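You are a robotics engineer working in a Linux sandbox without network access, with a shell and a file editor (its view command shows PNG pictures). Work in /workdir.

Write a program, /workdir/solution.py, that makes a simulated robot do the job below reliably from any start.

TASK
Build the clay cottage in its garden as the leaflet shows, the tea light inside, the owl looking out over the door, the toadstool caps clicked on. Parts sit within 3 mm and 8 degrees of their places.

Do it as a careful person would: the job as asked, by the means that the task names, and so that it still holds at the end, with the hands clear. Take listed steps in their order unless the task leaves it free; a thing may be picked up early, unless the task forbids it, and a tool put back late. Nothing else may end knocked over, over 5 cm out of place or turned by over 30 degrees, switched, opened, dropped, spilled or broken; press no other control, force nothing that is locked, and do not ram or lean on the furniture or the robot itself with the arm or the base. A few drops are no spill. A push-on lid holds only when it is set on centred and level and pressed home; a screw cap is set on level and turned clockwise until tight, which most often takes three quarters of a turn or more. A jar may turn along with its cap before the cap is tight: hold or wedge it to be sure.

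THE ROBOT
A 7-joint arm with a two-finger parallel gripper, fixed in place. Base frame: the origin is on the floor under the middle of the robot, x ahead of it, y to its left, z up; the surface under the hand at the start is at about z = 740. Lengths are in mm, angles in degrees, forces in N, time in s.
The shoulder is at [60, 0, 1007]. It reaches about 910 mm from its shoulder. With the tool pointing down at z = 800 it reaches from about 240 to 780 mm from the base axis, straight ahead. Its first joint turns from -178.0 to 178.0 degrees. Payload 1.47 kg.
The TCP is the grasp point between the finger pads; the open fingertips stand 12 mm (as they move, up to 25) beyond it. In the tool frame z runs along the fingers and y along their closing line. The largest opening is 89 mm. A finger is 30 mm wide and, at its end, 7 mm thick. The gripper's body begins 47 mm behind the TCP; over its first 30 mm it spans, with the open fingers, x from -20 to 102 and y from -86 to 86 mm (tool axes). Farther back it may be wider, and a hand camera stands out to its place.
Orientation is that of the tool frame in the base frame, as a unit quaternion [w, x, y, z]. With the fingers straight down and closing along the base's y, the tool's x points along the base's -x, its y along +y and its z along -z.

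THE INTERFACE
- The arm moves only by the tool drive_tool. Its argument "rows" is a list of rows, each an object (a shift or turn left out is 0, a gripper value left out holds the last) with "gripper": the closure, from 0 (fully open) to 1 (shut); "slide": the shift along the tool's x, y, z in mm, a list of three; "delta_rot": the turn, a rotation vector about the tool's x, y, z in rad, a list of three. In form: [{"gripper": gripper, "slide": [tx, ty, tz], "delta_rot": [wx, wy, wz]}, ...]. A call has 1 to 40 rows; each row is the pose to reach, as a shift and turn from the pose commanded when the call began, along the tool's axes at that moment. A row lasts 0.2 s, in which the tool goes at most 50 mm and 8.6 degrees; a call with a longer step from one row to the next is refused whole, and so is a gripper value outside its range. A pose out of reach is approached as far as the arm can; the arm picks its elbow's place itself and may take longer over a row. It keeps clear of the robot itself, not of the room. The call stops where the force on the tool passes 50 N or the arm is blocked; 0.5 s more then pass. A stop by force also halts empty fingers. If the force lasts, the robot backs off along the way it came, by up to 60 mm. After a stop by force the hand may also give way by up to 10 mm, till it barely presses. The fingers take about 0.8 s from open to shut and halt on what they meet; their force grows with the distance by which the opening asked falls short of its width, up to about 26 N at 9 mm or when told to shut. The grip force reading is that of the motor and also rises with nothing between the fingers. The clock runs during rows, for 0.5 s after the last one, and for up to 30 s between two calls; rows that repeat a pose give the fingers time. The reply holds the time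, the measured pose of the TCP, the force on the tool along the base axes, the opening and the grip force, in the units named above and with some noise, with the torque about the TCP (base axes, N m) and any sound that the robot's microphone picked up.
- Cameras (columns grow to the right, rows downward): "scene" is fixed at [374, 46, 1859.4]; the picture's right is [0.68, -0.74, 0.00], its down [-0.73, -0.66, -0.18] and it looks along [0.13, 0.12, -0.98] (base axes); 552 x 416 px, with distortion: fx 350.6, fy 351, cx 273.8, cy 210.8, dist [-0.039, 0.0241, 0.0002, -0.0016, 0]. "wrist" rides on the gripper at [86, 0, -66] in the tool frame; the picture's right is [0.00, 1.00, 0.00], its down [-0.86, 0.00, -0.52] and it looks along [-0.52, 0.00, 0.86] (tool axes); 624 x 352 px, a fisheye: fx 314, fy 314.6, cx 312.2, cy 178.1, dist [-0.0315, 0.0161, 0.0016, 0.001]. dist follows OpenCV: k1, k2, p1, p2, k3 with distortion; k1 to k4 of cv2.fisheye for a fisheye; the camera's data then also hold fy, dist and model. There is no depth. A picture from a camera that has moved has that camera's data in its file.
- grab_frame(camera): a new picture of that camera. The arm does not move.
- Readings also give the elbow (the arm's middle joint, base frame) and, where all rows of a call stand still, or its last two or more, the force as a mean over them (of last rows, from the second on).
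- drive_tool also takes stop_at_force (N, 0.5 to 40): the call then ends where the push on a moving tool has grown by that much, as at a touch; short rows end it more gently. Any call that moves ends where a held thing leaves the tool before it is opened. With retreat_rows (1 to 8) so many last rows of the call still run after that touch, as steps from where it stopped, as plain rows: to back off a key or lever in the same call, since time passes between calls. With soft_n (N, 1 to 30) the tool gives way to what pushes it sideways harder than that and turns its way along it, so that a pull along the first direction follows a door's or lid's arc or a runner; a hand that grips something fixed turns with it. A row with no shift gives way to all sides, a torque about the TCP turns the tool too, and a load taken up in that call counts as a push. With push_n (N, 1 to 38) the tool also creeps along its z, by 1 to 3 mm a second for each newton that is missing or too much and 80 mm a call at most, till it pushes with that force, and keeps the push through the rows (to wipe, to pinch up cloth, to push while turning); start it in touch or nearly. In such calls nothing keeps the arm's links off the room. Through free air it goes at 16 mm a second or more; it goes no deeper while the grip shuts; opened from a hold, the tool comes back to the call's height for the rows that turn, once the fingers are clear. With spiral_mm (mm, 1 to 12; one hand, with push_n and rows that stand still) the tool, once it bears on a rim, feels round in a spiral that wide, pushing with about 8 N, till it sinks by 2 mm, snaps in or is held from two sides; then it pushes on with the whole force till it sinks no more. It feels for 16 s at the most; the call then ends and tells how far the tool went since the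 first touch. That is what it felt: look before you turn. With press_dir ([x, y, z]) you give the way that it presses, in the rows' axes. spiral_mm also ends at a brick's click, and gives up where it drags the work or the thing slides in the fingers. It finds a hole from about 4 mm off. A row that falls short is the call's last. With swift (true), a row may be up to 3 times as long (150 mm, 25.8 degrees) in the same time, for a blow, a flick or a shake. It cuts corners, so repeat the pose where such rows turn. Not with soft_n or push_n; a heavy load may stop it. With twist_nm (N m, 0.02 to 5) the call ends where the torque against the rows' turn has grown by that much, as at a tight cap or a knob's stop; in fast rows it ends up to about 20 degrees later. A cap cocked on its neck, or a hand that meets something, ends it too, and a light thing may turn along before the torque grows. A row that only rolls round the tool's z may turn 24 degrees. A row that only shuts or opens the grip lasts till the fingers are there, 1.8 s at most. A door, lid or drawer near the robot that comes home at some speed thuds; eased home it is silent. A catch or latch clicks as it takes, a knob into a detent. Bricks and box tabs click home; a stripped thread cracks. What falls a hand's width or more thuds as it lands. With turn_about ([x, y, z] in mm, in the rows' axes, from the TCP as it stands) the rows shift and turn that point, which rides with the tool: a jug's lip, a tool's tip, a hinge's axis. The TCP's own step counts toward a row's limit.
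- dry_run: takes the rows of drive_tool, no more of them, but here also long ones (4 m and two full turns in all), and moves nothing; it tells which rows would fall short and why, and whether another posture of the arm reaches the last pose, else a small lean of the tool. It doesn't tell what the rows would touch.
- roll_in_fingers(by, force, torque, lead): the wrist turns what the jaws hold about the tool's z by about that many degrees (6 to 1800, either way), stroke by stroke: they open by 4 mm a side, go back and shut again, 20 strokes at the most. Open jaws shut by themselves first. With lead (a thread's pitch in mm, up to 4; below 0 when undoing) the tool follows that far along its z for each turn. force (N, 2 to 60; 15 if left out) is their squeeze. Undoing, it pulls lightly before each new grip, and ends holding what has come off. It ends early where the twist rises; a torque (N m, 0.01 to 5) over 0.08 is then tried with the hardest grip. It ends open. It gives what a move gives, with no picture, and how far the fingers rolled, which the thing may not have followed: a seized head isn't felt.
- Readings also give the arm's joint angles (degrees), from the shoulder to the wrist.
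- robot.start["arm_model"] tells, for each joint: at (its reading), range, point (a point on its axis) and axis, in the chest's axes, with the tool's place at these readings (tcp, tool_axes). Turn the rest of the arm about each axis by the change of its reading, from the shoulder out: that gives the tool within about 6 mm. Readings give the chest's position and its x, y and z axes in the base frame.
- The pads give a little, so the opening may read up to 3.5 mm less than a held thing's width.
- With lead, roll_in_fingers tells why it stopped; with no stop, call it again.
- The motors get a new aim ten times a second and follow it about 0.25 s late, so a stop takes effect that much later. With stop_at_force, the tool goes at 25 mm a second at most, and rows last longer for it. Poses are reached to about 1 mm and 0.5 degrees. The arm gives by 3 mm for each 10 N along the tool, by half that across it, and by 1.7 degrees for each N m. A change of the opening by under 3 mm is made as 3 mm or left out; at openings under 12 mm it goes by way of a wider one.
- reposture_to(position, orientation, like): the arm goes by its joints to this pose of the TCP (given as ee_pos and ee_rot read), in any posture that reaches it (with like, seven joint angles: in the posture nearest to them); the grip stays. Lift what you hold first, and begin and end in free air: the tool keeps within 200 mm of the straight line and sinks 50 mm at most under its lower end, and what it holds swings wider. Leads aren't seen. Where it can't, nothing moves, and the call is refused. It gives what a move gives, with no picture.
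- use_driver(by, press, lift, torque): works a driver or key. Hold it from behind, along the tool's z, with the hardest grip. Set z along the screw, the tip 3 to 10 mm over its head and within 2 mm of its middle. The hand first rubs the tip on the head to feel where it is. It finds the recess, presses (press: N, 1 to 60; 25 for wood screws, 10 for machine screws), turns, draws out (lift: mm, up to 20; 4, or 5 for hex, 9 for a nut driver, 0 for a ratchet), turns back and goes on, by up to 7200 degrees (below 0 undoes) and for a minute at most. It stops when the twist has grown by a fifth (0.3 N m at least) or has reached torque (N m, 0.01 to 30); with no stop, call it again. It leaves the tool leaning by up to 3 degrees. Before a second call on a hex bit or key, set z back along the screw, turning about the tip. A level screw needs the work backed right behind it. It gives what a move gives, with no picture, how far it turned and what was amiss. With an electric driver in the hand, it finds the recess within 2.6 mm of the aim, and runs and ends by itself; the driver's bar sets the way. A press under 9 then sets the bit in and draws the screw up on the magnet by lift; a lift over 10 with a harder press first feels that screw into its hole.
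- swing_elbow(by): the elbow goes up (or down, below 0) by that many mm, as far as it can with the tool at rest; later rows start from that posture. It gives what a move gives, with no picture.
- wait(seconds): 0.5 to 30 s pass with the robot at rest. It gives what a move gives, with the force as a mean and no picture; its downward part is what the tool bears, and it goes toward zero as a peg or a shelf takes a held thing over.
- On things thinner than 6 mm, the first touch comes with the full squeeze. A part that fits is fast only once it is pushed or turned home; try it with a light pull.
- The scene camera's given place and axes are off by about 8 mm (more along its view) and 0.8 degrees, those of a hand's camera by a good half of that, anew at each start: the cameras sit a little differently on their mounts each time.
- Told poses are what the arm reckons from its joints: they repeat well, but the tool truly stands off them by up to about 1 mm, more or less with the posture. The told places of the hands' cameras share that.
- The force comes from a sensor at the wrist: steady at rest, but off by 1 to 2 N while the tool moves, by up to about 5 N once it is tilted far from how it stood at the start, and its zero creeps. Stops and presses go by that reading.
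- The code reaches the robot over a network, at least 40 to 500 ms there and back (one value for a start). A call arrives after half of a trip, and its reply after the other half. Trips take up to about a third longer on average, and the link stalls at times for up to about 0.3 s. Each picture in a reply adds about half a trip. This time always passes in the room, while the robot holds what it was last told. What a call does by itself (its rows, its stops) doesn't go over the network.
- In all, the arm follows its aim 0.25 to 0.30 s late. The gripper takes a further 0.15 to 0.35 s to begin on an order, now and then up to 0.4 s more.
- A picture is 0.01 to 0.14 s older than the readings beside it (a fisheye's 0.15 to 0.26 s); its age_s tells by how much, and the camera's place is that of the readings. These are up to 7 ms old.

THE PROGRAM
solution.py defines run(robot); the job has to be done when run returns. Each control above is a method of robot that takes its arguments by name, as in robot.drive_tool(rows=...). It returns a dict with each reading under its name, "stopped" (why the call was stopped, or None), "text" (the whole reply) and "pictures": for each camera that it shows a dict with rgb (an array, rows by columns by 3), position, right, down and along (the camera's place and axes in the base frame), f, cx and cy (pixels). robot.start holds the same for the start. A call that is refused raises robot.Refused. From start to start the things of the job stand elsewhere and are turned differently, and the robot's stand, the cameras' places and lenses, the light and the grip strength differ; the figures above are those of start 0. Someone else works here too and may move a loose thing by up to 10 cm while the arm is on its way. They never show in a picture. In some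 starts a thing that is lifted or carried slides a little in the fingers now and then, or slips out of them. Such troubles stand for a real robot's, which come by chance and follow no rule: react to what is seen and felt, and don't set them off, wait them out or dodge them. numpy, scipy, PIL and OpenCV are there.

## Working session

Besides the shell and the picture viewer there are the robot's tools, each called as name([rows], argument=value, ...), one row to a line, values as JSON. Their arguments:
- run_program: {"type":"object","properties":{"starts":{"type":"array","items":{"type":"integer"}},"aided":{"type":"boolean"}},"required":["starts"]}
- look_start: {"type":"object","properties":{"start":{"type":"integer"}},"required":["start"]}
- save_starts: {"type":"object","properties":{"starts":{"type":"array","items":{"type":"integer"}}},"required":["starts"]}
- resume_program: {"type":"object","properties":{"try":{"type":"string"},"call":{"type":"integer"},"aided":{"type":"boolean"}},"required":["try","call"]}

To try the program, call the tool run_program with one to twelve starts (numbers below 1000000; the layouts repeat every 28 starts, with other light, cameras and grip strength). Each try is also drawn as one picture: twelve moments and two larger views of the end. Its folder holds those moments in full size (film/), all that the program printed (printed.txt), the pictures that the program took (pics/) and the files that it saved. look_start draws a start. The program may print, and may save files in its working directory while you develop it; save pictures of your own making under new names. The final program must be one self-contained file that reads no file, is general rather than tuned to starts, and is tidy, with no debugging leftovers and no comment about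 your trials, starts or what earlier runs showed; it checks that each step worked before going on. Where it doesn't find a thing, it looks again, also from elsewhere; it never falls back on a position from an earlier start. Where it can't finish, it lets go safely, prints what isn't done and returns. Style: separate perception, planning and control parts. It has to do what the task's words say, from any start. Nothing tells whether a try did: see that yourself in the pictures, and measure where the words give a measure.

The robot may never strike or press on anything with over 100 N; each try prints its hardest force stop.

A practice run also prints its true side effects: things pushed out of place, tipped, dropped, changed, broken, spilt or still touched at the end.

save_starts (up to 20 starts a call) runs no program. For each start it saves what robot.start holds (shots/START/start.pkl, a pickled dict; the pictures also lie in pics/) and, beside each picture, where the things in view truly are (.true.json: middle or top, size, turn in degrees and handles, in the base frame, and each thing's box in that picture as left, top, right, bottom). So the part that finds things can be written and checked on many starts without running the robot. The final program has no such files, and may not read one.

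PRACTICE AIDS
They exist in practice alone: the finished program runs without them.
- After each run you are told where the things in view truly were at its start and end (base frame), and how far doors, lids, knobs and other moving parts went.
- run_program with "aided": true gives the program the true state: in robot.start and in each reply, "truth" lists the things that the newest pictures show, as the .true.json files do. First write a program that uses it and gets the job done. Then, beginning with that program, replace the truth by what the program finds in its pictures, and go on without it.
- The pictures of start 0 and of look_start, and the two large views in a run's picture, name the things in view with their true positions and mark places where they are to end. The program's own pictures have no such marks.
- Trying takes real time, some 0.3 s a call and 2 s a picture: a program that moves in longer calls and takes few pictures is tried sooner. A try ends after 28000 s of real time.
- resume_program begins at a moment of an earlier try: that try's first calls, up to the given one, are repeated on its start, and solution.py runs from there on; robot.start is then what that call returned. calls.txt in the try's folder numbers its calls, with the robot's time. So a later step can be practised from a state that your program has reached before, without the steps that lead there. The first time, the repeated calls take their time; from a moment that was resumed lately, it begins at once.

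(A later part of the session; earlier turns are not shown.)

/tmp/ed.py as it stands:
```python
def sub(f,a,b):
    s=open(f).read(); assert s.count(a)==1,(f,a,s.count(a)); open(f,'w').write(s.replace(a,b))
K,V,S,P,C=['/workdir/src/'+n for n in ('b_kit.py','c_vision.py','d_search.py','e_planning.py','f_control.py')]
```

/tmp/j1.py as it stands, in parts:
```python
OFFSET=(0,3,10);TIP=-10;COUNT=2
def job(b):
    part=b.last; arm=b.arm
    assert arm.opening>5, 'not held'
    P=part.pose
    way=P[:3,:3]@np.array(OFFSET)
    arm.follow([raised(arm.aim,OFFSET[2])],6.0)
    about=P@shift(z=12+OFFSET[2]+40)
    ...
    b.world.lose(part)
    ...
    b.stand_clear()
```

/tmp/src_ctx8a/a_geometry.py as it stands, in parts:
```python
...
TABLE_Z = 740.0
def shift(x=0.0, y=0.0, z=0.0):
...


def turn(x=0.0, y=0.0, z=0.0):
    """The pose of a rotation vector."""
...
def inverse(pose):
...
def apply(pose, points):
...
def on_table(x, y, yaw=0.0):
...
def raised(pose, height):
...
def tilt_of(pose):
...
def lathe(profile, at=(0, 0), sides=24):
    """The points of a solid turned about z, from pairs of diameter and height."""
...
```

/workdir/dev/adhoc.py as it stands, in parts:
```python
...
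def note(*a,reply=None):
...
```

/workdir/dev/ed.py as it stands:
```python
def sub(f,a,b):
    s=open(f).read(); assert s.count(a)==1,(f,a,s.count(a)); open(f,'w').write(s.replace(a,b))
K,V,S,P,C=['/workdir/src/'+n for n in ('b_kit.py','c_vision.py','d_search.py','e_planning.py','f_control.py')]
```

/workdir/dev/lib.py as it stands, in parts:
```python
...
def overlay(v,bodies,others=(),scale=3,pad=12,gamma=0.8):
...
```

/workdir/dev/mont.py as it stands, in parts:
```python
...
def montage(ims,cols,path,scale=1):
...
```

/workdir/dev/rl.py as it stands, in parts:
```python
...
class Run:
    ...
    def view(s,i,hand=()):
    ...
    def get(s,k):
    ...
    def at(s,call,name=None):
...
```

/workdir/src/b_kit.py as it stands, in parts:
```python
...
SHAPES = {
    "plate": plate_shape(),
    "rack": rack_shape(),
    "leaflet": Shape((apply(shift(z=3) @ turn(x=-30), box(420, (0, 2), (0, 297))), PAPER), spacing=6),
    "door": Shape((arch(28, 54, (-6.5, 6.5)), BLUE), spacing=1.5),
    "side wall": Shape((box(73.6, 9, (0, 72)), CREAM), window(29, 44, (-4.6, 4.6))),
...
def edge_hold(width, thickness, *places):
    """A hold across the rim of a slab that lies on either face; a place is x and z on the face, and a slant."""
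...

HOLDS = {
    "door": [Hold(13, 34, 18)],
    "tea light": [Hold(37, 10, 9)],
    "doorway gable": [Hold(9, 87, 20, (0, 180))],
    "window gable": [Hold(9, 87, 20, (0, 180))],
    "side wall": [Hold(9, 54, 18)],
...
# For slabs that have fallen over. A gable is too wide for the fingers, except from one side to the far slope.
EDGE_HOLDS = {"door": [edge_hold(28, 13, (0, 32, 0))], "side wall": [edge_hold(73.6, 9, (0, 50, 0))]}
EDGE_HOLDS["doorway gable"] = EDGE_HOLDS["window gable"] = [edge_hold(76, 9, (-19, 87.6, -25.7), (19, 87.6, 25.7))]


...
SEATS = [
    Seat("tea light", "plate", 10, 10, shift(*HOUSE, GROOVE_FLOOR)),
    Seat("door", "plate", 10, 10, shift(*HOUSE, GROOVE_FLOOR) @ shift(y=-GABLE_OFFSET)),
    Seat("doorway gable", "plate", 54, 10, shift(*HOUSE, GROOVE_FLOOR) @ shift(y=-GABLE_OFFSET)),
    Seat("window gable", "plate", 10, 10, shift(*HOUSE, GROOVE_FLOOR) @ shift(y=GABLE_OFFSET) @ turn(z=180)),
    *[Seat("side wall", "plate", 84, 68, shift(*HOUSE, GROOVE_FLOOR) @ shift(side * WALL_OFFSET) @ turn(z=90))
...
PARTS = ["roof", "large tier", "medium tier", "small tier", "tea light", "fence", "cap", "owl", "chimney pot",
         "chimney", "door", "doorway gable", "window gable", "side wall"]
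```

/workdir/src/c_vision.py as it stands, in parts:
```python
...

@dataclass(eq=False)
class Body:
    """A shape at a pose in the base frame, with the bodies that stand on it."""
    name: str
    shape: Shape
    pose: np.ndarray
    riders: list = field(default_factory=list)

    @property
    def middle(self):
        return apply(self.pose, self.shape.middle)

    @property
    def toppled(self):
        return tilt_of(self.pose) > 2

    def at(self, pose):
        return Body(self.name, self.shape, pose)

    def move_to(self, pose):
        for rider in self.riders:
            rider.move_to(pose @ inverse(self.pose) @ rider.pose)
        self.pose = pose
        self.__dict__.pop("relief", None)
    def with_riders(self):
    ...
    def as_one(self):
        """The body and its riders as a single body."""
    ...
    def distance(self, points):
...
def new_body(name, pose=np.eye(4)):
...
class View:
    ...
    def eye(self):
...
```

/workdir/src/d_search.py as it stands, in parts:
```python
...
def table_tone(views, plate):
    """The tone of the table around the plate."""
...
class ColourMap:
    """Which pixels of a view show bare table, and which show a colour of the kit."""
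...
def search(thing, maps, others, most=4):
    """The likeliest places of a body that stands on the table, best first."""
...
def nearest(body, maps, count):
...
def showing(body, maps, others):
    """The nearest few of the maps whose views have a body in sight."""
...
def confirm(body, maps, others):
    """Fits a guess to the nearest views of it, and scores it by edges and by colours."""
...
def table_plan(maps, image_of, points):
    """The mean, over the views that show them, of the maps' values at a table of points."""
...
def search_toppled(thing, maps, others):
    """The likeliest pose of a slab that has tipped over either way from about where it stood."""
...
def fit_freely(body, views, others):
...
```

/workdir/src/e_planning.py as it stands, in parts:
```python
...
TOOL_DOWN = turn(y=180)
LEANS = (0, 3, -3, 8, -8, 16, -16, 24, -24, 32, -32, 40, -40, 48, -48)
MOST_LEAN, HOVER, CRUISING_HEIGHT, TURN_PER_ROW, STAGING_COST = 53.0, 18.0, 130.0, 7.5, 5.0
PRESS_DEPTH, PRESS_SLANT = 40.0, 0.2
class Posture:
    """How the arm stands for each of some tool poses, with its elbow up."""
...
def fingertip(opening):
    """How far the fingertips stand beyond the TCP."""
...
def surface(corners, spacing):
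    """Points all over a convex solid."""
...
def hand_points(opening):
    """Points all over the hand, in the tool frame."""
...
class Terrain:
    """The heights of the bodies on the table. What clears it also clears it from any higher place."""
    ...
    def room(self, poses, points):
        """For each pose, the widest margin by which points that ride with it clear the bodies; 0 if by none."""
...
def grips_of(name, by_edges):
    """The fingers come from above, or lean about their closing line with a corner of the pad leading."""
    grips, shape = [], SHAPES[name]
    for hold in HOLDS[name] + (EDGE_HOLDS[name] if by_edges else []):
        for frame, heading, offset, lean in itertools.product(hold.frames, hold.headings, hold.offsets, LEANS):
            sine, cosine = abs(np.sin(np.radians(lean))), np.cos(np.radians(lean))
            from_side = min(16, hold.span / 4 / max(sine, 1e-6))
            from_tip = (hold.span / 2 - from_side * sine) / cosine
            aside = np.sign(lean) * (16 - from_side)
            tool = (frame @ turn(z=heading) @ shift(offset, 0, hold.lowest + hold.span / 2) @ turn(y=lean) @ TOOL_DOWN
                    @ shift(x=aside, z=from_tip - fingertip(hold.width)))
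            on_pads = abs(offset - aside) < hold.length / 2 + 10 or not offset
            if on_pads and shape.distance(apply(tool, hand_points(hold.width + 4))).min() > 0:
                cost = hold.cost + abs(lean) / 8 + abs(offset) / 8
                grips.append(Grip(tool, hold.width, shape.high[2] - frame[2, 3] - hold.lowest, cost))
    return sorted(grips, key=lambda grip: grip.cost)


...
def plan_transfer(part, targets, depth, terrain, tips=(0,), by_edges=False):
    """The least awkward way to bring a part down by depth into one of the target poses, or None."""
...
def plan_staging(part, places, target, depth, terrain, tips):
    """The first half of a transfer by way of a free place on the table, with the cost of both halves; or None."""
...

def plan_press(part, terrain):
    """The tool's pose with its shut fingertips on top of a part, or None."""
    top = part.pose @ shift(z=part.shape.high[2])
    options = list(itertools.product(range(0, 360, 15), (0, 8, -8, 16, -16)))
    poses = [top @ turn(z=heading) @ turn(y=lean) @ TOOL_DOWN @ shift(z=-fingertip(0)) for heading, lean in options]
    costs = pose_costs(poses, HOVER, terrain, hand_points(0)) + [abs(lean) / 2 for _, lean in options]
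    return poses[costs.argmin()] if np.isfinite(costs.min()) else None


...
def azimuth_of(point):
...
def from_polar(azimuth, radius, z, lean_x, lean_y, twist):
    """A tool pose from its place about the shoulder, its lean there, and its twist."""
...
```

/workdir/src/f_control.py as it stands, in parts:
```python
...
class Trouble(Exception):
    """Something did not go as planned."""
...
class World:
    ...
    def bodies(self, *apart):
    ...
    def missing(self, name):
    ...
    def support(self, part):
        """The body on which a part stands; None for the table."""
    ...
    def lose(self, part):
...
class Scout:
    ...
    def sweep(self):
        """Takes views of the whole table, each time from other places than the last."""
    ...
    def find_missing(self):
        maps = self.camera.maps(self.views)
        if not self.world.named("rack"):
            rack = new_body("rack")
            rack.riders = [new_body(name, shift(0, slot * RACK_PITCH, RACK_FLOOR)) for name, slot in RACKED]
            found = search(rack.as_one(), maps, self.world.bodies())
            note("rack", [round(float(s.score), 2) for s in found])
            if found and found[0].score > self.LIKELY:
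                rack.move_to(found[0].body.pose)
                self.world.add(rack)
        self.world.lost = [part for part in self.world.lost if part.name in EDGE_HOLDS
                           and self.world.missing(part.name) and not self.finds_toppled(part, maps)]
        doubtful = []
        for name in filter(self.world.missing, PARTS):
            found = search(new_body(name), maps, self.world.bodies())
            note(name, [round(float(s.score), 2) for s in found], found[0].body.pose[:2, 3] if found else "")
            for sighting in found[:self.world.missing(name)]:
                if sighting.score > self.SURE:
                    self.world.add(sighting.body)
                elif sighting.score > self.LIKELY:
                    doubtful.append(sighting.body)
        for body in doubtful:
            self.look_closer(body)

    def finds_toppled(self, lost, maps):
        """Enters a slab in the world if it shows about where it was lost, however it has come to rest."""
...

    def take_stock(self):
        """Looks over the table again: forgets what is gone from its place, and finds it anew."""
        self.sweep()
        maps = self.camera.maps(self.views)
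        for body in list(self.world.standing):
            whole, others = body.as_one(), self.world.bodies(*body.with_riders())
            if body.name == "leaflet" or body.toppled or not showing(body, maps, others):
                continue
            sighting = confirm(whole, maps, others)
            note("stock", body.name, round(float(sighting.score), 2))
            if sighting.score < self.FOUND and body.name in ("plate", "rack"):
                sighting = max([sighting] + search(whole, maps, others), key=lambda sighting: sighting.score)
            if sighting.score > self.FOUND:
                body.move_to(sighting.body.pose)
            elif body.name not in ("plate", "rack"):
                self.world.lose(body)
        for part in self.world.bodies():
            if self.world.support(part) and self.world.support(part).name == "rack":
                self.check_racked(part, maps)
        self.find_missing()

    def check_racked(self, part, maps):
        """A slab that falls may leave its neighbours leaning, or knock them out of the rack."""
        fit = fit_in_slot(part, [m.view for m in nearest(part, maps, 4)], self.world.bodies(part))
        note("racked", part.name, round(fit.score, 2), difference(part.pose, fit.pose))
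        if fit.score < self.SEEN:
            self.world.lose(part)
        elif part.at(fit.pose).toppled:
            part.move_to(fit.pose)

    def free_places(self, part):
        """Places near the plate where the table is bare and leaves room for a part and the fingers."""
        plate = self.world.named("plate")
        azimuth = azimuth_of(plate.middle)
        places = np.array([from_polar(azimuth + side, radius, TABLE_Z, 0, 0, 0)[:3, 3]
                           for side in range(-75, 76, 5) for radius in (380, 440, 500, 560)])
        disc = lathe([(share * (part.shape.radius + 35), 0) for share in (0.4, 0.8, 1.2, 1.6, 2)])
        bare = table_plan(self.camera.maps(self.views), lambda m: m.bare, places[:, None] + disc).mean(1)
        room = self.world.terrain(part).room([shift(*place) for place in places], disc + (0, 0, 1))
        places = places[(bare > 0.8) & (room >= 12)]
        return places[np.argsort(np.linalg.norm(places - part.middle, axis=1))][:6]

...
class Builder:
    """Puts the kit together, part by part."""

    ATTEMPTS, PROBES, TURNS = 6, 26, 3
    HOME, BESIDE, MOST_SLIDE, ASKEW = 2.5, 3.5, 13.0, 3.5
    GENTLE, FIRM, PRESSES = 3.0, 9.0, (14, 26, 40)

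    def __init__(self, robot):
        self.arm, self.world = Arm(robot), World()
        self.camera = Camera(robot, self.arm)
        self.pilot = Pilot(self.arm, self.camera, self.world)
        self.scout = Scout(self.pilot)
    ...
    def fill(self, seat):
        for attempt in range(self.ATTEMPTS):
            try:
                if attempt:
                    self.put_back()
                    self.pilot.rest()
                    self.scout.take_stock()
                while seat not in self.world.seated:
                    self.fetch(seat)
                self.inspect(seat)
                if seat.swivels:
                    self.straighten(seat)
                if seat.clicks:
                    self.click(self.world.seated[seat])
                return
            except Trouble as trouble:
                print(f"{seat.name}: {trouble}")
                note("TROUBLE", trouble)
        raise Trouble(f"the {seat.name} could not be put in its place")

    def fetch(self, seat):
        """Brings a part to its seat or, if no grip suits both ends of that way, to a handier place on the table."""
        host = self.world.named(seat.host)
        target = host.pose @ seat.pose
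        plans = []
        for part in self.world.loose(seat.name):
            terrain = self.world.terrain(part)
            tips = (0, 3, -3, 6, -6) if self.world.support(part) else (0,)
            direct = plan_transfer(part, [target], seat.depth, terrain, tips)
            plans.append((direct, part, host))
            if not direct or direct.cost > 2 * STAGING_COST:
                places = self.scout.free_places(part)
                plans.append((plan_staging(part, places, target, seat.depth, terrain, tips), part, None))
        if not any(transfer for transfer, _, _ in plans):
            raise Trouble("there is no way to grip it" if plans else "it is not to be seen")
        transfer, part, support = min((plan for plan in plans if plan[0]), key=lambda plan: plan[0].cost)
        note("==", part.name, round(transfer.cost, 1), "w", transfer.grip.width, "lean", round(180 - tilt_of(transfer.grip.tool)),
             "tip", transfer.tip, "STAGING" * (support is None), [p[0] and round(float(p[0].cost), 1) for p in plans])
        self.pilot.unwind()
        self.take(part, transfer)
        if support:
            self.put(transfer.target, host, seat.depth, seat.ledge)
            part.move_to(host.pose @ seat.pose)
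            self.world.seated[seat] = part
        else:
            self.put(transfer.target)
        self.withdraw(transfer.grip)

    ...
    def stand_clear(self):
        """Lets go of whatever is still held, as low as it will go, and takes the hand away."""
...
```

resume_program(try="031_start163", call=87, aided=true)

```text
start 163: the program ran to its end; ended at 445 s after 98 calls; force stops 0; side effects: none; picture: runs/035_start163/film.png
truly, at the start (base frame, mm): garden plate middle [435.0, 104.0, 780.0], turned 177.0 degrees; electric tea light middle [637.0, 26.0, 758.0], turned -120.0 degrees; cottage door middle [373.0, 315.0, 773.0], turned -100.0 degrees; doorway gable middle [529.0, 289.0, 802.0], turned -100.0 degrees; cottage side wall middle [424.0, 306.0, 782.0], turned -100.0 degrees; window gable middle [581.0, 280.0, 802.0], turned -100.0 degrees; cottage side wall middle [476.0, 298.0, 782.0], turned -100.0 degrees; cottage roof middle [644.0, -292.0, 783.0], turned -133.0 degrees; chimney middle [396.0, -51.0, 759.0], turned 6.0 degrees; chimney pot middle [510.0, -145.0, 748.0], turned -108.0 degrees; little owl middle [339.0, -49.0, 759.0], turned -125.0 degrees; large fir tier middle [405.0, 471.0, 750.0], turned 15.0 degrees; medium fir tier middle [654.0, 412.0, 750.0], turned 167.0 degrees; small fir tier middle [495.0, 494.0, 757.0], turned 122.0 degrees; picket fence middle [374.0, -260.0, 759.0], turned -78.0 degrees; picket fence middle [471.0, -290.0, 759.0], turned 15.0 degrees
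truly, at the end (base frame, mm): garden plate middle [435.0, 104.0, 780.0], turned 177.0 degrees; electric tea light middle [476.0, 78.0, 762.0], turned -65.0 degrees; cottage door middle [478.0, 120.0, 771.0], turned 178.0 degrees; doorway gable middle [478.0, 118.0, 800.0], turned 178.0 degrees; cottage side wall middle [424.0, 307.0, 782.0], turned -100.0 degrees; window gable middle [474.0, 38.0, 800.0], turned -3.0 degrees; cottage side wall middle [475.0, 298.0, 782.0], turned -100.0 degrees; cottage roof middle [644.0, -292.0, 783.0], turned -133.0 degrees; chimney middle [396.0, -51.0, 759.0], turned 6.0 degrees; chimney pot middle [510.0, -145.0, 748.0], turned -108.0 degrees; little owl middle [339.0, -49.0, 759.0], turned -125.0 degrees; large fir tier middle [405.0, 471.0, 750.0], turned 15.0 degrees; medium fir tier middle [654.0, 412.0, 750.0], turned 167.0 degrees; small fir tier middle [495.0, 494.0, 757.0], turned 122.0 degrees; picket fence middle [374.0, -260.0, 759.0], turned -78.0 degrees; picket fence middle [471.0, -290.0, 759.0], turned 15.0 degrees
[('cottage door', [478.0, 120.0, 771.0], 0), ('doorway gable', [536.0, 288.0, 802.0], 8), ('cottage side wall', [424.0, 306.0, 782.0], 0), ('window gable', [587.0, 279.0, 802.0], 8), ('cottage side wall', [476.0, 298.0, 782.0], 0)]
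```

```bash
cd /workdir && grep -v "stock" runs/035_start163/notes.txt | cut -c1-150 | head -50
```

```text
[28] racked side wall 0.87 [-0.19  0.07  0.06  0.08  0.02 -0.05]
[28] racked side wall 0.83 [ 0.02 -0.01 -0.02  0.06 -0.    0.02]
[28] racked window gable 0.68 [ 0.15 -0.49  0.46 -7.32  0.1  -0.2 ]
[28] TOPPLED doorway gable 0.8 [535.27 287.49 801.69] 8
[38] measure doorway gable 0.81 [ 0.29  0.33  0.52  0.34 -0.15 -0.11]
[38] == doorway gable 0.2 w 9 lean 0 tip 0  [0.2]
[48] measure doorway gable 0.82 [-0.09  0.   -0.31 -0.05 -0.07 -0.02]
[51]   fit doorway gable [ 0.26  0.16  0.07 -0.01  0.    0.18] 0.67 132
[53] gripped 9.2 9 [-0.26  0.27 -0.17 -0.21  0.05  0.02]
[58]   fit plate [-0.41 -0.22 -0.06 -0.    0.   -0.04] 0.95 636
[58] probe [0. 0. 0.]
[61] lower 3.0 [ 0.01 -0.1   8.06 -0.08  0.09  0.25] 
[62] lower 9.0 [-0.07 -0.   -0.34 -0.08 -0.03  0.25] 
[67]   fit plate [ 0.5   0.36 -0.06 -0.    0.   -0.02] 0.94 686
[67]   fit doorway gable [-0.24 -0.13 -0.    0.   -0.    0.15] 0.88 156
[67] == window gable 0.3 w 9 lean 0 tip 0  [0.3]
[77] measure window gable 0.82 [ 0.26 -0.2   0.18  0.01 -0.15 -0.23]
[80]   fit window gable [-0.19 -0.05  0.01  0.01 -0.    0.14] 0.62 160
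[82] gripped 9.2 9 [ 0.01 -0.36  0.02 -0.02 -0.13 -0.07]
[87]   fit plate [-0.06 -0.24 -0.06  0.   -0.   -0.01] 0.87 440
[87] probe [0. 0. 0.]
[89] lower 3.0 [0.8  0.2  0.61 0.19 0.08 0.05] 
[94]   fit plate [ 0.2  -0.08 -0.06  0.    0.   -0.  ] 0.87 560
[94]   fit window gable [-0.11 -0.22  0.    0.   -0.   -0.07] 0.79 174
[97] cpu 13 s
```

```bash
cd /workdir && (echo "OFFSET=(0,8,10);TIP=-20;COUNT=1"; cat dev/j_drop.py) > /tmp/j1.py; python3 dev/restore.py 031_start156 113 /tmp/j1.py
```

```text
(no output)
```

resume_program(try="031_start156", call=113, aided=true)

```text
start 156: the program ran to its end; ended at 450 s after 70 calls; force stops 0; side effects: none; picture: runs/036_start156/film.png
truly, at the start (base frame, mm): garden plate middle [412.0, 231.0, 780.0], turned -37.0 degrees; electric tea light middle [681.0, -53.0, 758.0], turned -61.0 degrees; cottage door middle [191.0, 346.0, 773.0], turned -34.0 degrees; doorway gable middle [279.0, 478.0, 802.0], turned -34.0 degrees; cottage side wall middle [220.0, 389.0, 782.0], turned -34.0 degrees; window gable middle [308.0, 521.0, 802.0], turned -34.0 degrees; cottage side wall middle [249.0, 432.0, 782.0], turned -34.0 degrees; cottage roof middle [683.0, 119.0, 783.0], turned -156.0 degrees; chimney middle [475.0, 24.0, 759.0], turned 143.0 degrees; chimney pot middle [337.0, 91.0, 748.0], turned 151.0 degrees; little owl middle [593.0, -34.0, 759.0], turned -11.0 degrees; large fir tier middle [348.0, 608.0, 750.0], turned 129.0 degrees; medium fir tier middle [419.0, 508.0, 750.0], turned -179.0 degrees; small fir tier middle [232.0, 621.0, 757.0], turned 2.0 degrees; picket fence middle [800.0, 35.0, 759.0], turned -119.0 degrees; picket fence middle [628.0, -153.0, 759.0],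 turned 160.0 degrees
truly, at the end (base frame, mm): garden plate middle [412.0, 231.0, 780.0], turned -37.0 degrees; electric tea light middle [393.0, 275.0, 762.0], turned -22.0 degrees; doorway gable middle [369.0, 244.0, 800.0], turned -37.0 degrees; cottage side wall middle [219.0, 390.0, 782.0], turned -34.0 degrees; window gable middle [417.0, 307.0, 800.0], turned 143.0 degrees; cottage side wall middle [248.0, 433.0, 782.0], turned -34.0 degrees; cottage roof middle [683.0, 119.0, 783.0], turned -156.0 degrees; chimney middle [475.0, 24.0, 759.0], turned 143.0 degrees; chimney pot middle [337.0, 91.0, 748.0], turned 151.0 degrees; little owl middle [593.0, -34.0, 759.0], turned -11.0 degrees; large fir tier middle [348.0, 608.0, 750.0], turned 129.0 degrees; medium fir tier middle [419.0, 508.0, 750.0], turned -179.0 degrees; small fir tier middle [232.0, 621.0, 757.0], turned 2.0 degrees; picket fence middle [800.0, 35.0, 759.0], turned -119.0 degrees; picket fence middle [628.0, -153.0, 759.0], turned 160.0 degrees; toadstool cap middle [597.0, 334.0, 749.0], turned -52.0 degrees
[('cottage door', [368.0, 242.0, 771.0], 0), ('doorway gable', [369.0, 244.0, 800.0], 0), ('cottage side wall', [220.0, 389.0, 782.0], 0), ('window gable', [311.0, 526.0, 802.0], 8), ('cottage side wall', [249.0, 432.0, 782.0], 0)]
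```

```bash
cd /workdir && (echo "OFFSET=(0,24,4);TIP=-20;COUNT=1"; cat dev/j_drop.py) > /tmp/j1.py; python3 dev/restore.py 031_start156 113 /tmp/j1.py
```

```text
(no output)
```

resume_program(try="031_start156", call=113, aided=true)

```text
start 156: the program ran to its end; ended at 710 s after 186 calls; force stops 0; side effects: none; picture: runs/037_start156/film.png
truly, at the start (base frame, mm): garden plate middle [412.0, 231.0, 780.0], turned -37.0 degrees; electric tea light middle [681.0, -53.0, 758.0], turned -61.0 degrees; cottage door middle [191.0, 346.0, 773.0], turned -34.0 degrees; doorway gable middle [279.0, 478.0, 802.0], turned -34.0 degrees; cottage side wall middle [220.0, 389.0, 782.0], turned -34.0 degrees; window gable middle [308.0, 521.0, 802.0], turned -34.0 degrees; cottage side wall middle [249.0, 432.0, 782.0], turned -34.0 degrees; cottage roof middle [683.0, 119.0, 783.0], turned -156.0 degrees; chimney middle [475.0, 24.0, 759.0], turned 143.0 degrees; chimney pot middle [337.0, 91.0, 748.0], turned 151.0 degrees; little owl middle [593.0, -34.0, 759.0], turned -11.0 degrees; large fir tier middle [348.0, 608.0, 750.0], turned 129.0 degrees; medium fir tier middle [419.0, 508.0, 750.0], turned -179.0 degrees; small fir tier middle [232.0, 621.0, 757.0], turned 2.0 degrees; picket fence middle [800.0, 35.0, 759.0], turned -119.0 degrees; picket fence middle [628.0, -153.0, 759.0], turned 160.0 degrees
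truly, at the end (base frame, mm): garden plate middle [412.0, 231.0, 780.0], turned -37.0 degrees; electric tea light middle [393.0, 275.0, 762.0], turned -22.0 degrees; cottage door middle [368.0, 242.0, 771.0], turned 144.0 degrees; doorway gable middle [369.0, 244.0, 800.0], turned -37.0 degrees; cottage side wall middle [220.0, 389.0, 782.0], turned -34.0 degrees; window gable middle [343.0, 584.0, 759.0], turned -34.0 degrees; cottage side wall middle [249.0, 432.0, 782.0], turned -34.0 degrees; cottage roof middle [683.0, 119.0, 783.0], turned -156.0 degrees; chimney pot middle [337.0, 91.0, 748.0], turned 151.0 degrees; little owl middle [593.0, -34.0, 759.0], turned -11.0 degrees; medium fir tier middle [419.0, 508.0, 750.0], turned -179.0 degrees; small fir tier middle [232.0, 621.0, 757.0], turned 2.0 degrees; picket fence middle [800.0, 35.0, 759.0], turned -119.0 degrees; picket fence middle [628.0, -153.0, 759.0], turned 160.0 degrees; toadstool cap middle [597.0, 334.0, 749.0], turned -52.0 degrees; toadstool cap middle [783.0, -143.0, 749.0], turned 27.0 degrees
[('cottage door', [368.0, 242.0, 771.0], 0), ('doorway gable', [369.0, 244.0, 800.0], 0), ('cottage side wall', [220.0, 389.0, 782.0], 0), ('window gable', [343.0, 584.0, 759.0], 74), ('cottage side wall', [249.0, 432.0, 782.0], 0)]
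window gable: there is no way to grip it
window gable: there is no way to grip it
window gable: there is no way to grip it
window gable: there is no way to grip it
window gable: there is no way to grip it
window gable: there is no way to grip it
JOB TROUBLE the window gable could not be put in its place
```

```bash
cd /workdir && grep -v "stock\|racked" runs/037_start156/notes.txt | cut -c1-150 | head -14; cat > dev/t_flat.py <<'E'
exec(open('/workdir/dev/rl.py').read())
R0=Run('031_start156'); f=[f for f in R0.fits if R0.views[f['view']]['call']<=113][-1]
R=Run('037_start156')
lost=Body(f['name'],SHAPES[f['name']],f['pose']); others=[Body(n,SHAPES[n],P) for n,P in f['others']]
plate=[o for o in others if o.name=='plate'][0]; tab=table_tone([R0.view(i) for i in range(10)],plate)
views=[R.view(i) for i,v in enumerate(R.views) if 8<=v['call']<=29 and 'correction' in v]
maps=[ColourMap(v,tab) for v in views]
fit=search_toppled(lost,nearest(lost,maps,4),others); b=lost.at(fit.pose)
close=[R.view(i) for i,v in enumerate(R.views) if 29<v['call']<=40 and 'correction' in v]
fit=fit_freely(b,close,others); b=lost.at(fit.pose); print(fit.score,b.middle,tilt_of(b.pose))
pickle.dump((b.pose,[(o.name,o.pose) for o in others]),open('/tmp/flat156.pkl','wb'))
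montage([cv2.resize(overlay(v,[b],others,scale=1,pad=40),(330,250)) for v in close],3,'/workdir/v/m.png')
T=Terrain(others)
for g in grips_of(b.name,True):
    P=b.pose@g.tool
    if g.width>20 and P[2,2]<-0.5: po=Posture(P[None]); print(round(180-tilt_of(P)),round(180-tilt_of(g.tool)),'camup',g.tool[2,0].round(1),'reserve',po.reserve.round(),'room',T.room([P],hand_points(88)))
E
python3 dev/t_flat.py
```

```text
[29] TOPPLED window gable 0.81 [344.71 584.16 759.85] 75
[38] measure window gable 0.84 [-0.42  1.46 -0.23  1.22  0.08  2.06]
[38] large tier [0.39, 0.37, 0.37, 0.34, 0.33, 0.26] [394.16 326.66]
[44] CLOSER large tier 0.0
[44] TROUBLE there is no way to grip it
[67] large tier [0.42, 0.41, 0.34, 0.29, 0.27, 0.0] [358.36 291.39]
[72] CLOSER large tier 0.35
[72] TROUBLE there is no way to grip it
[95] large tier [0.48, 0.4, 0.37, 0.26, 0.24, 0.24] [323.94 210.39]
[100] CLOSER large tier 0.28
[100] TROUBLE there is no way to grip it
[123] large tier [0.41, 0.35, 0.33, 0.32, 0.32, 0.26] [353.58 285.59]
[128] CLOSER large tier 0.41
[128] TROUBLE there is no way to grip it
0.8407789232531501 [344.32 584.29 759.51] 73.87094200274205
31 104 camup 0.9 reserve [150.] room [12]
31 104 camup -0.9 reserve [150.] room [12]
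31 104 camup 0.9 reserve [151.] room [12]
31 104 camup -0.9 reserve [151.] room [12]
39 111 camup 0.8 reserve [166.] room [12]
12 69 camup 0.8 reserve [28.] room [12]
12 69 camup -0.8 reserve [28.] room [12]
39 111 camup -0.8 reserve [166.] room [0]
39 111 camup 0.8 reserve [169.] room [12]
12 69 camup 0.8 reserve [12.] room [12]
12 69 camup -0.8 reserve [12.] room [12]
39 111 camup -0.8 reserve [169.] room [0]
47 119 camup 0.8 reserve [178.] room [12]
19 61 camup 0.8 reserve [-5.] room [12]
19 61 camup -0.8 reserve [-5.] room [12]
47 119 camup -0.8 reserve [178.] room [0]
47 119 camup 0.8 reserve [182.] room [12]
19 61 camup 0.8 reserve [-25.] room [12]
19 61 camup -0.8 reserve [-25.] room [12]
47 119 camup -0.8 reserve [182.] room [0]
55 125 camup 0.7 reserve [186.] room [12]
26 55 camup 0.7 reserve [-39.] room [12]
26 55 camup -0.7 reserve [-39.] room [12]
55 125 camup 0.7 reserve [189.] room [12]
26 55 camup 0.7 reserve [-61.] room [12]
26 55 camup -0.7 reserve [-61.] room [12]
34 48 camup 0.6 reserve [-73.] room [12]
34 48 camup -0.6 reserve [-73.] room [12]
34 48 camup 0.6 reserve [-98.] room [12]
34 48 camup -0.6 reserve [-98.] room [12]
```

View /workdir/v/m.png

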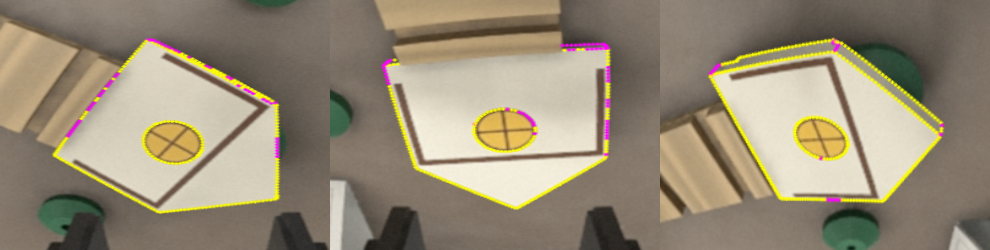

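```bash
cd /workdir && python3 - <<'E'
exec(open('/workdir/dev/rl.py').read())
pickle.dump({n:len(grips_of(n,False)) for n in HOLDS},open('/tmp/ngrips.pkl','wb'))
E
python3 - <<'E'
exec(open('/workdir/dev/ed.py').read())
sub(K,'''EDGE_HOLDS["doorway gable"] = EDGE_HOLDS["window gable"] = [edge_hold(76, 9, (-19, 87.6, -25.7), (19, 87.6, 25.7))]''',
'''EDGE_HOLDS["doorway gable"] = EDGE_HOLDS["window gable"] = [
    edge_hold(76, 9, *[(side * x, z, side * 25.7) for x, z in ((19, 87.6), (22.7, 95.3)) for side in (-1, 1)])]''')
sub(P,'''            if on_pads and shape.distance(apply(tool, hand_points(hold.width + 4))).min() > 0:''','''            if on_pads and 0 < shape.distance(apply(tool, hand_points(hold.width + 4))).min() < 3.5:''')
sub(P,'''def plan_press(''','''def plan_laying(part, places, target, depth, terrain):
    """The first of three transfers, which lays a toppled slab flat with its top towards the shoulder; or None."""
    for place in places:
        poses = [on_table(*place[:2], azimuth_of(place) + 90) @ turn(x=-90) @ turn(z=side) @ shift(*-part.shape.middle)
                 for side in (0, 180)]
        poses = [raised(pose, TABLE_Z - apply(pose, part.shape.corners)[:, 2].min()) for pose in poses]
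        first = plan_transfer(part, poses, 0, terrain, by_edges=True)
        rest = first and plan_staging(part.at(first.target), places, target, depth, terrain, (0,))
        if rest:
            first.cost += rest.cost + STAGING_COST
            return first
    return None


def plan_press(''')
sub(C,'''                plans.append((plan_staging(part, places, target, seat.depth, terrain, tips), part, None))
''','''                staged = plan_staging(part, places, target, seat.depth, terrain, tips)
                if part.toppled and not staged:
                    staged = plan_laying(part, places, target, seat.depth, terrain)
                plans.append((staged, part, None))
''')
sub(C,'''                while seat not in self.world.seated:
                    self.fetch(seat)
''','''                self.bring(seat)
''')
sub(C,'''    def fetch(self, seat):
        """Brings a part to its seat or,''','''    def bring(self, seat):
        for _ in range(self.STAGES):
            if seat not in self.world.seated:
                self.fetch(seat)
        if seat not in self.world.seated:
            raise Trouble("it cannot be got into a handy position")

    def fetch(self, seat):
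        """Takes a part to its seat or,''')
sub(C,'''    ATTEMPTS, PROBES, TURNS = 6, 26, 3''','''    ATTEMPTS, STAGES, PROBES, TURNS = 6, 4, 26, 3''')
s=open(C).read(); a=s.index('    def take_stock('); b=s.index('    def check_racked(')
open(C,'w').write(s[:a]+'''    def take_stock(self):
        """Looks over the table again: forgets what is gone from its place, and finds it anew."""
        self.sweep()
        maps, world = self.camera.maps(self.views), self.world
        for fixture in filter(None, map(world.named, ("plate", "rack"))):
            self.check_fixture(fixture, maps)
        for part in world.bodies():
            if world.support(part) and world.support(part).name == "rack":
                self.check_racked(part, maps)
        world.lost = [part for part in world.lost if part.name in EDGE_HOLDS and world.missing(part.name)
                      and not self.finds_toppled(part, maps)]
        for part in list(world.standing):
            if part.name in PARTS and not part.toppled and showing(part, maps, world.bodies(part)):
                self.check_loose(part, maps)
        self.find_missing()

    def check_fixture(self, fixture, maps):
        whole, others = fixture.as_one(), self.world.bodies(*fixture.with_riders())
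        sighting = confirm(whole, maps, others)
        note("stock", fixture.name, round(float(sighting.score), 2))
        if sighting.score < self.FOUND:
            sighting = max([sighting] + search(whole, maps, others), key=lambda sighting: sighting.score)
        if sighting.score > self.FOUND:
            fixture.move_to(sighting.body.pose)

    def check_loose(self, part, maps):
        sighting = confirm(part, maps, self.world.bodies(part))
        note("stock", part.name, round(float(sighting.score), 2))
        if sighting.score > self.FOUND:
            part.move_to(sighting.body.pose)
        else:
            self.world.lose(part)

'''+s[b:])
sub(C,'''        self.world.lost = [part for part in self.world.lost if part.name in EDGE_HOLDS
                           and self.world.missing(part.name) and not self.finds_toppled(part, maps)]
''','')
E
cat > /tmp/t.py <<'E'
exec(open('/workdir/dev/rl.py').read())
old=pickle.load(open('/tmp/ngrips.pkl','rb'))
print({n:(old[n],len(grips_of(n,False))) for n in HOLDS if old[n]!=len(grips_of(n,False))})
n='window gable'; sh=SHAPES[n]; pts=surface(sh.solids[0][0],0.5)
for g in grips_of(n,True):
    if g.width<20: continue
    p=apply(inverse(g.tool),pts); k=(abs(p[:,0])<16)&(p[:,2]<fingertip(g.width))
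    print('tilt upright',round(180-tilt_of(g.tool)),g.tool[:3,3].round(),'y',p[k,1].min().round(1),p[k,1].max().round(1)) if g.tool[1,2]<0 and g.tool[2,0]>0 and g.tool[0,3]<1 else 0
print({n:len(grips_of(n,True)) for n in EDGE_HOLDS})
E
python3 /tmp/t.py
```

```text
{'chimney pot': (15, 14)}
tilt upright 90 [-23.  14.  95.] y -37.8 37.8
tilt upright 93 [-22.  15.  95.] y -38.0 38.0
tilt upright 87 [-23.  15.  96.] y -37.8 38.0
tilt upright 97 [-23.  16.  96.] y -36.9 37.0
tilt upright 83 [-23.  16.  95.] y -38.8 39.1
tilt upright 104 [-21.  18.  92.] y -38.2 38.2
tilt upright 111 [-21.  19.  92.] y -37.4 37.6
tilt upright 69 [-21.  19.  91.] y -36.6 36.7
tilt upright 119 [-20.  20.  90.] y -37.4 37.4
tilt upright 61 [-18.  20.  85.] y -39.1 39.3
tilt upright 61 [-21.  20.  93.] y -35.0 35.1
tilt upright 125 [-19.  20.  88.] y -37.4 37.6
tilt upright 55 [-19.  20.  87.] y -38.3 38.2
tilt upright 55 [-22.  20.  95.] y -34.1 30.8
tilt upright 132 [-18.  20.  86.] y -38.0 38.2
tilt upright 48 [-20.  20.  89.] y -37.7 37.8
{'door': 75, 'side wall': 75, 'doorway gable': 150, 'window gable': 150}
```

```bash
cd /workdir && python3 - <<'E'
exec(open('/workdir/dev/ed.py').read())
sub(P,'''0 < shape.distance(apply(tool, hand_points(hold.width + 4))).min() < 3.5:''','''shape.distance(apply(tool, hand_points(hold.width + 4))).min() > 0:''')
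sub(P,'''LEANS = (0, 3, -3, 8, -8, 16, -16, 24, -24, 32, -32, 40, -40, 48, -48)
''','')
sub(P,'hold.offsets, LEANS)','hold.offsets, hold.leans)')
s=open(K).read(); a=s.index('@dataclass\nclass Hold'); b=s.index('HOLDS = {')
s=s[:a]+'''@dataclass
class Hold:
    """Two faces for the pads: their distance, the heights that the pads cover, the turns of the hand about the part,
    its offsets along the faces, which have a length, and its leans. These count in any of some frames on the part."""
    width: float
    lowest: float
    span: float
    headings: tuple = (0,)
    cost: float = 0.0
    offsets: tuple = (0,)
    length: float = 0.0
    leans: tuple = (0, 3, -3, 8, -8, 16, -16, 24, -24, 32, -32, 40, -40, 48, -48)
    frames: tuple = (np.eye(4),)


def edge_hold(width, thickness, x, z, slant=0.0, leans=Hold.leans):
    """A hold across the rim of a slab that lies on either face, at a point of that face or its mirror image."""
    frames = [turn(z=face) @ shift(side * x, -thickness / 2, z) @ turn(x=-90) @ turn(z=side * slant)
              for face in (0, 180) for side in ((-1, 1) if x else (1,))]
    return Hold(width, 1.5, thickness - 1.5, (90,), leans=leans, frames=frames)


'''+s[b:]
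a=s.index('EDGE_HOLDS = {'); b=s.index('@dataclass(eq=False)\nclass Seat')
s=s[:a]+'''ACROSS_GABLE = [edge_hold(76, 9, 19, 87.6, 25.7, (-40, -48)), edge_hold(76, 9, 22.7, 95.3, 25.7, (0, 8, 16, 24))]
EDGE_HOLDS = {"door": [edge_hold(28, 13, 0, 32)], "side wall": [edge_hold(73.6, 9, 0, 50)],
              "doorway gable": ACROSS_GABLE, "window gable": ACROSS_GABLE}


'''+s[b:]
open(K,'w').write(s)
E
python3 /tmp/t.py
```

```text
{}
tilt upright 90 [-23.  14.  95.] y -37.8 37.8
tilt upright 97 [-23.  16.  96.] y -36.9 37.0
tilt upright 104 [-25.  18. 100.] y -34.1 30.3
tilt upright 111 [-25.  19.  99.] y -33.3 24.0
tilt upright 55 [-19.  20.  87.] y -38.3 38.2
tilt upright 48 [-20.  20.  89.] y -37.7 37.8
{'door': 45, 'side wall': 45, 'doorway gable': 54, 'window gable': 54}
```

```bash
cd /workdir && python3 - <<'E'
exec(open('/workdir/dev/ed.py').read())
sub(K,'''(-40, -48)), edge_hold(76, 9, 22.7, 95.3, 25.7, (0, 8, 16, 24))]''','''(16, 32, -40, -48)), edge_hold(76, 9, 22.7, 95.3, 25.7, (0, 8))]''')
E
python3 /tmp/t.py; sed -n '112,126p' runs/037_start156/calls.txt; cat > dev/j_lost.py <<'E'
def job(b):
    def truth(tag):
        o=b.camera.robot.grab_frame(camera="wrist"); note(tag,[(t['name'],t['centre'],t.get('tilt'),t['yaw']) for t in o['truth'] if t['name'].endswith(b.last.name)])
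        if b.pilot.held:
            h=b.pilot.held.at(b.arm.pose@b.pilot.held.pose); note('   believed',h.middle,round(tilt_of(h.pose),1),b.arm.opening)
    td=Builder.touch_down; tk=Builder.take; wd=Builder.withdraw
    def touch(self,*a):
        if not self.load.support: truth('HOVER')
        return td(self,*a)
    def take(self,*a): tk(self,*a); truth('LIFTED')
    def withdraw(self,*a): wd(self,*a); truth('LEFT')
    Builder.touch_down=touch; Builder.take=take; Builder.withdraw=withdraw
    assert b.arm.opening>40
    b.world.lose(b.last)
    b.pilot.rest(); b.scout.take_stock()
    b.ATTEMPTS=2
    for s in [s for s in SEATS if s not in b.done][:1]: b.fill(s)
    b.stand_clear()
E
python3 dev/restore.py 031_start156 113 dev/j_lost.py
```

```text
{}
tilt upright 90 [-23.  14.  95.] y -37.8 37.8
tilt upright 97 [-23.  16.  96.] y -36.9 37.0
tilt upright 104 [-21.  18.  92.] y -38.2 38.2
tilt upright 119 [-20.  20.  90.] y -37.4 37.4
tilt upright 55 [-19.  20.  87.] y -38.3 38.2
tilt upright 48 [-20.  20.  89.] y -37.7 37.8
{'door': 45, 'side wall': 45, 'doorway gable': 54, 'window gable': 54}
112 290.1 s drive_tool
113 292.4 s drive_tool
114 292.6 s grab_frame
115 294.3 s drive_tool
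116 297.9 s drive_tool
117 300.4 s drive_tool
118 303.2 s drive_tool
119 303.5 s grab_frame
120 306.3 s drive_tool
121 308.7 s reposture_to
122 310.5 s drive_tool
123 314.0 s drive_tool
124 314.2 s grab_frame
125 317.7 s drive_tool
126 318.0 s grab_frame
```

resume_program(try="037_start156", call=119, aided=true)

```text
start 156: the program ran to its end; ended at 429 s after 56 calls; force stops 0; side effects: none; picture: runs/038_start156/film.png
truly, at the start (base frame, mm): garden plate middle [412.0, 231.0, 780.0], turned -37.0 degrees; electric tea light middle [681.0, -53.0, 758.0], turned -61.0 degrees; cottage door middle [191.0, 346.0, 773.0], turned -34.0 degrees; doorway gable middle [279.0, 478.0, 802.0], turned -34.0 degrees; cottage side wall middle [220.0, 389.0, 782.0], turned -34.0 degrees; window gable middle [308.0, 521.0, 802.0], turned -34.0 degrees; cottage side wall middle [249.0, 432.0, 782.0], turned -34.0 degrees; cottage roof middle [683.0, 119.0, 783.0], turned -156.0 degrees; chimney middle [475.0, 24.0, 759.0], turned 143.0 degrees; chimney pot middle [337.0, 91.0, 748.0], turned 151.0 degrees; little owl middle [593.0, -34.0, 759.0], turned -11.0 degrees; large fir tier middle [348.0, 608.0, 750.0], turned 129.0 degrees; medium fir tier middle [419.0, 508.0, 750.0], turned -179.0 degrees; small fir tier middle [232.0, 621.0, 757.0], turned 2.0 degrees; picket fence middle [800.0, 35.0, 759.0], turned -119.0 degrees; picket fence middle [628.0, -153.0, 759.0], turned 160.0 degrees
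truly, at the end (base frame, mm): garden plate middle [412.0, 231.0, 780.0], turned -37.0 degrees; electric tea light middle [393.0, 275.0, 762.0], turned -22.0 degrees; cottage door middle [368.0, 242.0, 771.0], turned 144.0 degrees; doorway gable middle [369.0, 244.0, 800.0], turned -37.0 degrees; cottage side wall middle [220.0, 389.0, 782.0], turned -34.0 degrees; window gable middle [343.0, 584.0, 759.0], turned -34.0 degrees; cottage side wall middle [249.0, 432.0, 782.0], turned -34.0 degrees; cottage roof middle [683.0, 119.0, 783.0], turned -156.0 degrees; chimney middle [475.0, 24.0, 759.0], turned 143.0 degrees; chimney pot middle [337.0, 91.0, 748.0], turned 151.0 degrees; little owl middle [593.0, -34.0, 759.0], turned -11.0 degrees; medium fir tier middle [419.0, 508.0, 750.0], turned -179.0 degrees; small fir tier middle [232.0, 621.0, 757.0], turned 2.0 degrees; picket fence middle [800.0, 35.0, 759.0], turned -119.0 degrees; picket fence middle [628.0, -153.0, 759.0], turned 160.0 degrees; toadstool cap middle [597.0, 334.0, 749.0], turned -52.0 degrees
window gable: there is no way to grip it
window gable: there is no way to grip it
JOB TROUBLE the window gable could not be put in its place
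```

```bash
cd /workdir && grep -v "racked" runs/038_start156/notes.txt | cut -c1-150 | head -22 | grep -v "stock [^l]"; cat > /tmp/t.py <<'E'
exec(open('/workdir/dev/rl.py').read())
P,O=pickle.load(open('/tmp/flat156.pkl','rb')); part=new_body('window gable',P); others=[new_body(n,p) for n,p in O]
R0=Run('031_start156'); R=Run('038_start156')
plate=[o for o in others if o.name=='plate'][0]; tab=table_tone([R0.view(i) for i in range(10)],plate)
views=[R.view(i) for i,v in enumerate(R.views) if v['call']<=24 and 'correction' in v]
maps=[ColourMap(v,tab) for v in views]; T=Terrain(others)
az=azimuth_of(plate.middle)
places=np.array([from_polar(az+s,r,TABLE_Z,0,0,0)[:3,3] for s in range(-75,76,5) for r in (380,440,500,560)])
for rad in (part.shape.radius+35,part.shape.radius+10):
    disc=lathe([(s*rad,0) for s in (.4,.8,1.2,1.6,2)])
    bare=table_plan(maps,lambda m:m.bare,places[:,None]+disc).mean(1); room=T.room([shift(*p) for p in places],disc+(0,0,1))
    print(rad,[(p[:2].round().tolist(),round(float(b),2)) for p,b,r in zip(places,bare,room) if r>=12 and b>0.7])
E
python3 /tmp/t.py
```

```text
[23] TOPPLED window gable 0.81 [344.68 584.06 759.77] 75
[32] measure window gable 0.83 [-0.59  1.38 -0.    1.07  0.13  1.02]
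[32] TROUBLE there is no way to grip it
110.38516100665966 [([77.0, 500.0], 0.79), ([79.0, 560.0], 0.8), ([33.0, 499.0], 0.74), ([30.0, 559.0], 0.71)]
85.38516100665966 [([120.0, 496.0], 0.77), ([127.0, 556.0], 0.87), ([75.0, 440.0], 0.75), ([77.0, 500.0], 0.77), ([79.0, 560.0], 0.84), ([33.0, 499.0], 0.78), ([30.0, 559.0], 0.76)]
```

View /workdir/runs/038_start156/film.png

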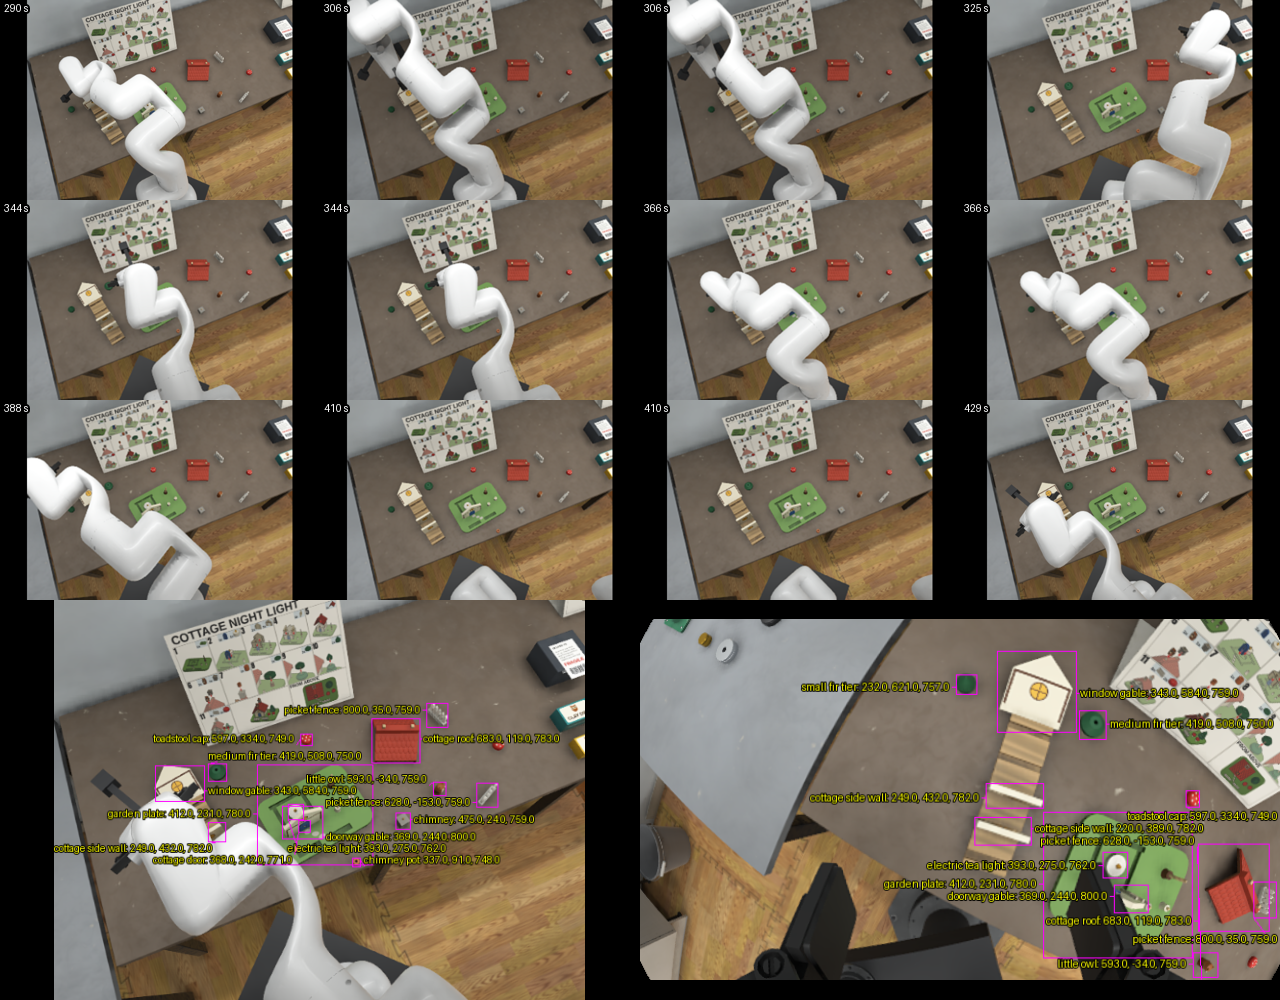

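```bash
cd /workdir && python3 - <<'E'
exec(open('/workdir/dev/ed.py').read())
sub(C,'''for radius in (380, 440, 500, 560)])
        disc = lathe([(share * (part.shape.radius + 35), 0) for share in (0.4, 0.8, 1.2, 1.6, 2)])''','''for radius in range(380, 621, 30)])
        disc = lathe([(share * min(part.shape.radius + 35, 85), 0) for share in (0.4, 0.8, 1.2, 1.6, 2)])''')
E
python3 dev/restore.py 031_start156 113 dev/j_lost.py
```

```text
(no output)
```

resume_program(try="037_start156", call=119, aided=true)

```text
start 156: the program ran to its end; ended at 429 s after 56 calls; force stops 0; side effects: none; picture: runs/039_start156/film.png
truly, at the start (base frame, mm): garden plate middle [412.0, 231.0, 780.0], turned -37.0 degrees; electric tea light middle [681.0, -53.0, 758.0], turned -61.0 degrees; cottage door middle [191.0, 346.0, 773.0], turned -34.0 degrees; doorway gable middle [279.0, 478.0, 802.0], turned -34.0 degrees; cottage side wall middle [220.0, 389.0, 782.0], turned -34.0 degrees; window gable middle [308.0, 521.0, 802.0], turned -34.0 degrees; cottage side wall middle [249.0, 432.0, 782.0], turned -34.0 degrees; cottage roof middle [683.0, 119.0, 783.0], turned -156.0 degrees; chimney middle [475.0, 24.0, 759.0], turned 143.0 degrees; chimney pot middle [337.0, 91.0, 748.0], turned 151.0 degrees; little owl middle [593.0, -34.0, 759.0], turned -11.0 degrees; large fir tier middle [348.0, 608.0, 750.0], turned 129.0 degrees; medium fir tier middle [419.0, 508.0, 750.0], turned -179.0 degrees; small fir tier middle [232.0, 621.0, 757.0], turned 2.0 degrees; picket fence middle [800.0, 35.0, 759.0], turned -119.0 degrees; picket fence middle [628.0, -153.0, 759.0], turned 160.0 degrees
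truly, at the end (base frame, mm): garden plate middle [412.0, 231.0, 780.0], turned -37.0 degrees; electric tea light middle [393.0, 275.0, 762.0], turned -22.0 degrees; cottage door middle [368.0, 242.0, 771.0], turned 144.0 degrees; doorway gable middle [369.0, 244.0, 800.0], turned -37.0 degrees; cottage side wall middle [220.0, 389.0, 782.0], turned -34.0 degrees; window gable middle [343.0, 584.0, 759.0], turned -34.0 degrees; cottage side wall middle [249.0, 432.0, 782.0], turned -34.0 degrees; cottage roof middle [683.0, 119.0, 783.0], turned -156.0 degrees; chimney middle [475.0, 24.0, 759.0], turned 143.0 degrees; chimney pot middle [337.0, 91.0, 748.0], turned 151.0 degrees; little owl middle [593.0, -34.0, 759.0], turned -11.0 degrees; medium fir tier middle [419.0, 508.0, 750.0], turned -179.0 degrees; small fir tier middle [232.0, 621.0, 757.0], turned 2.0 degrees; picket fence middle [800.0, 35.0, 759.0], turned -119.0 degrees; picket fence middle [628.0, -153.0, 759.0], turned 160.0 degrees; toadstool cap middle [597.0, 334.0, 749.0], turned -52.0 degrees
window gable: there is no way to grip it
window gable: there is no way to grip it
JOB TROUBLE the window gable could not be put in its place
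```

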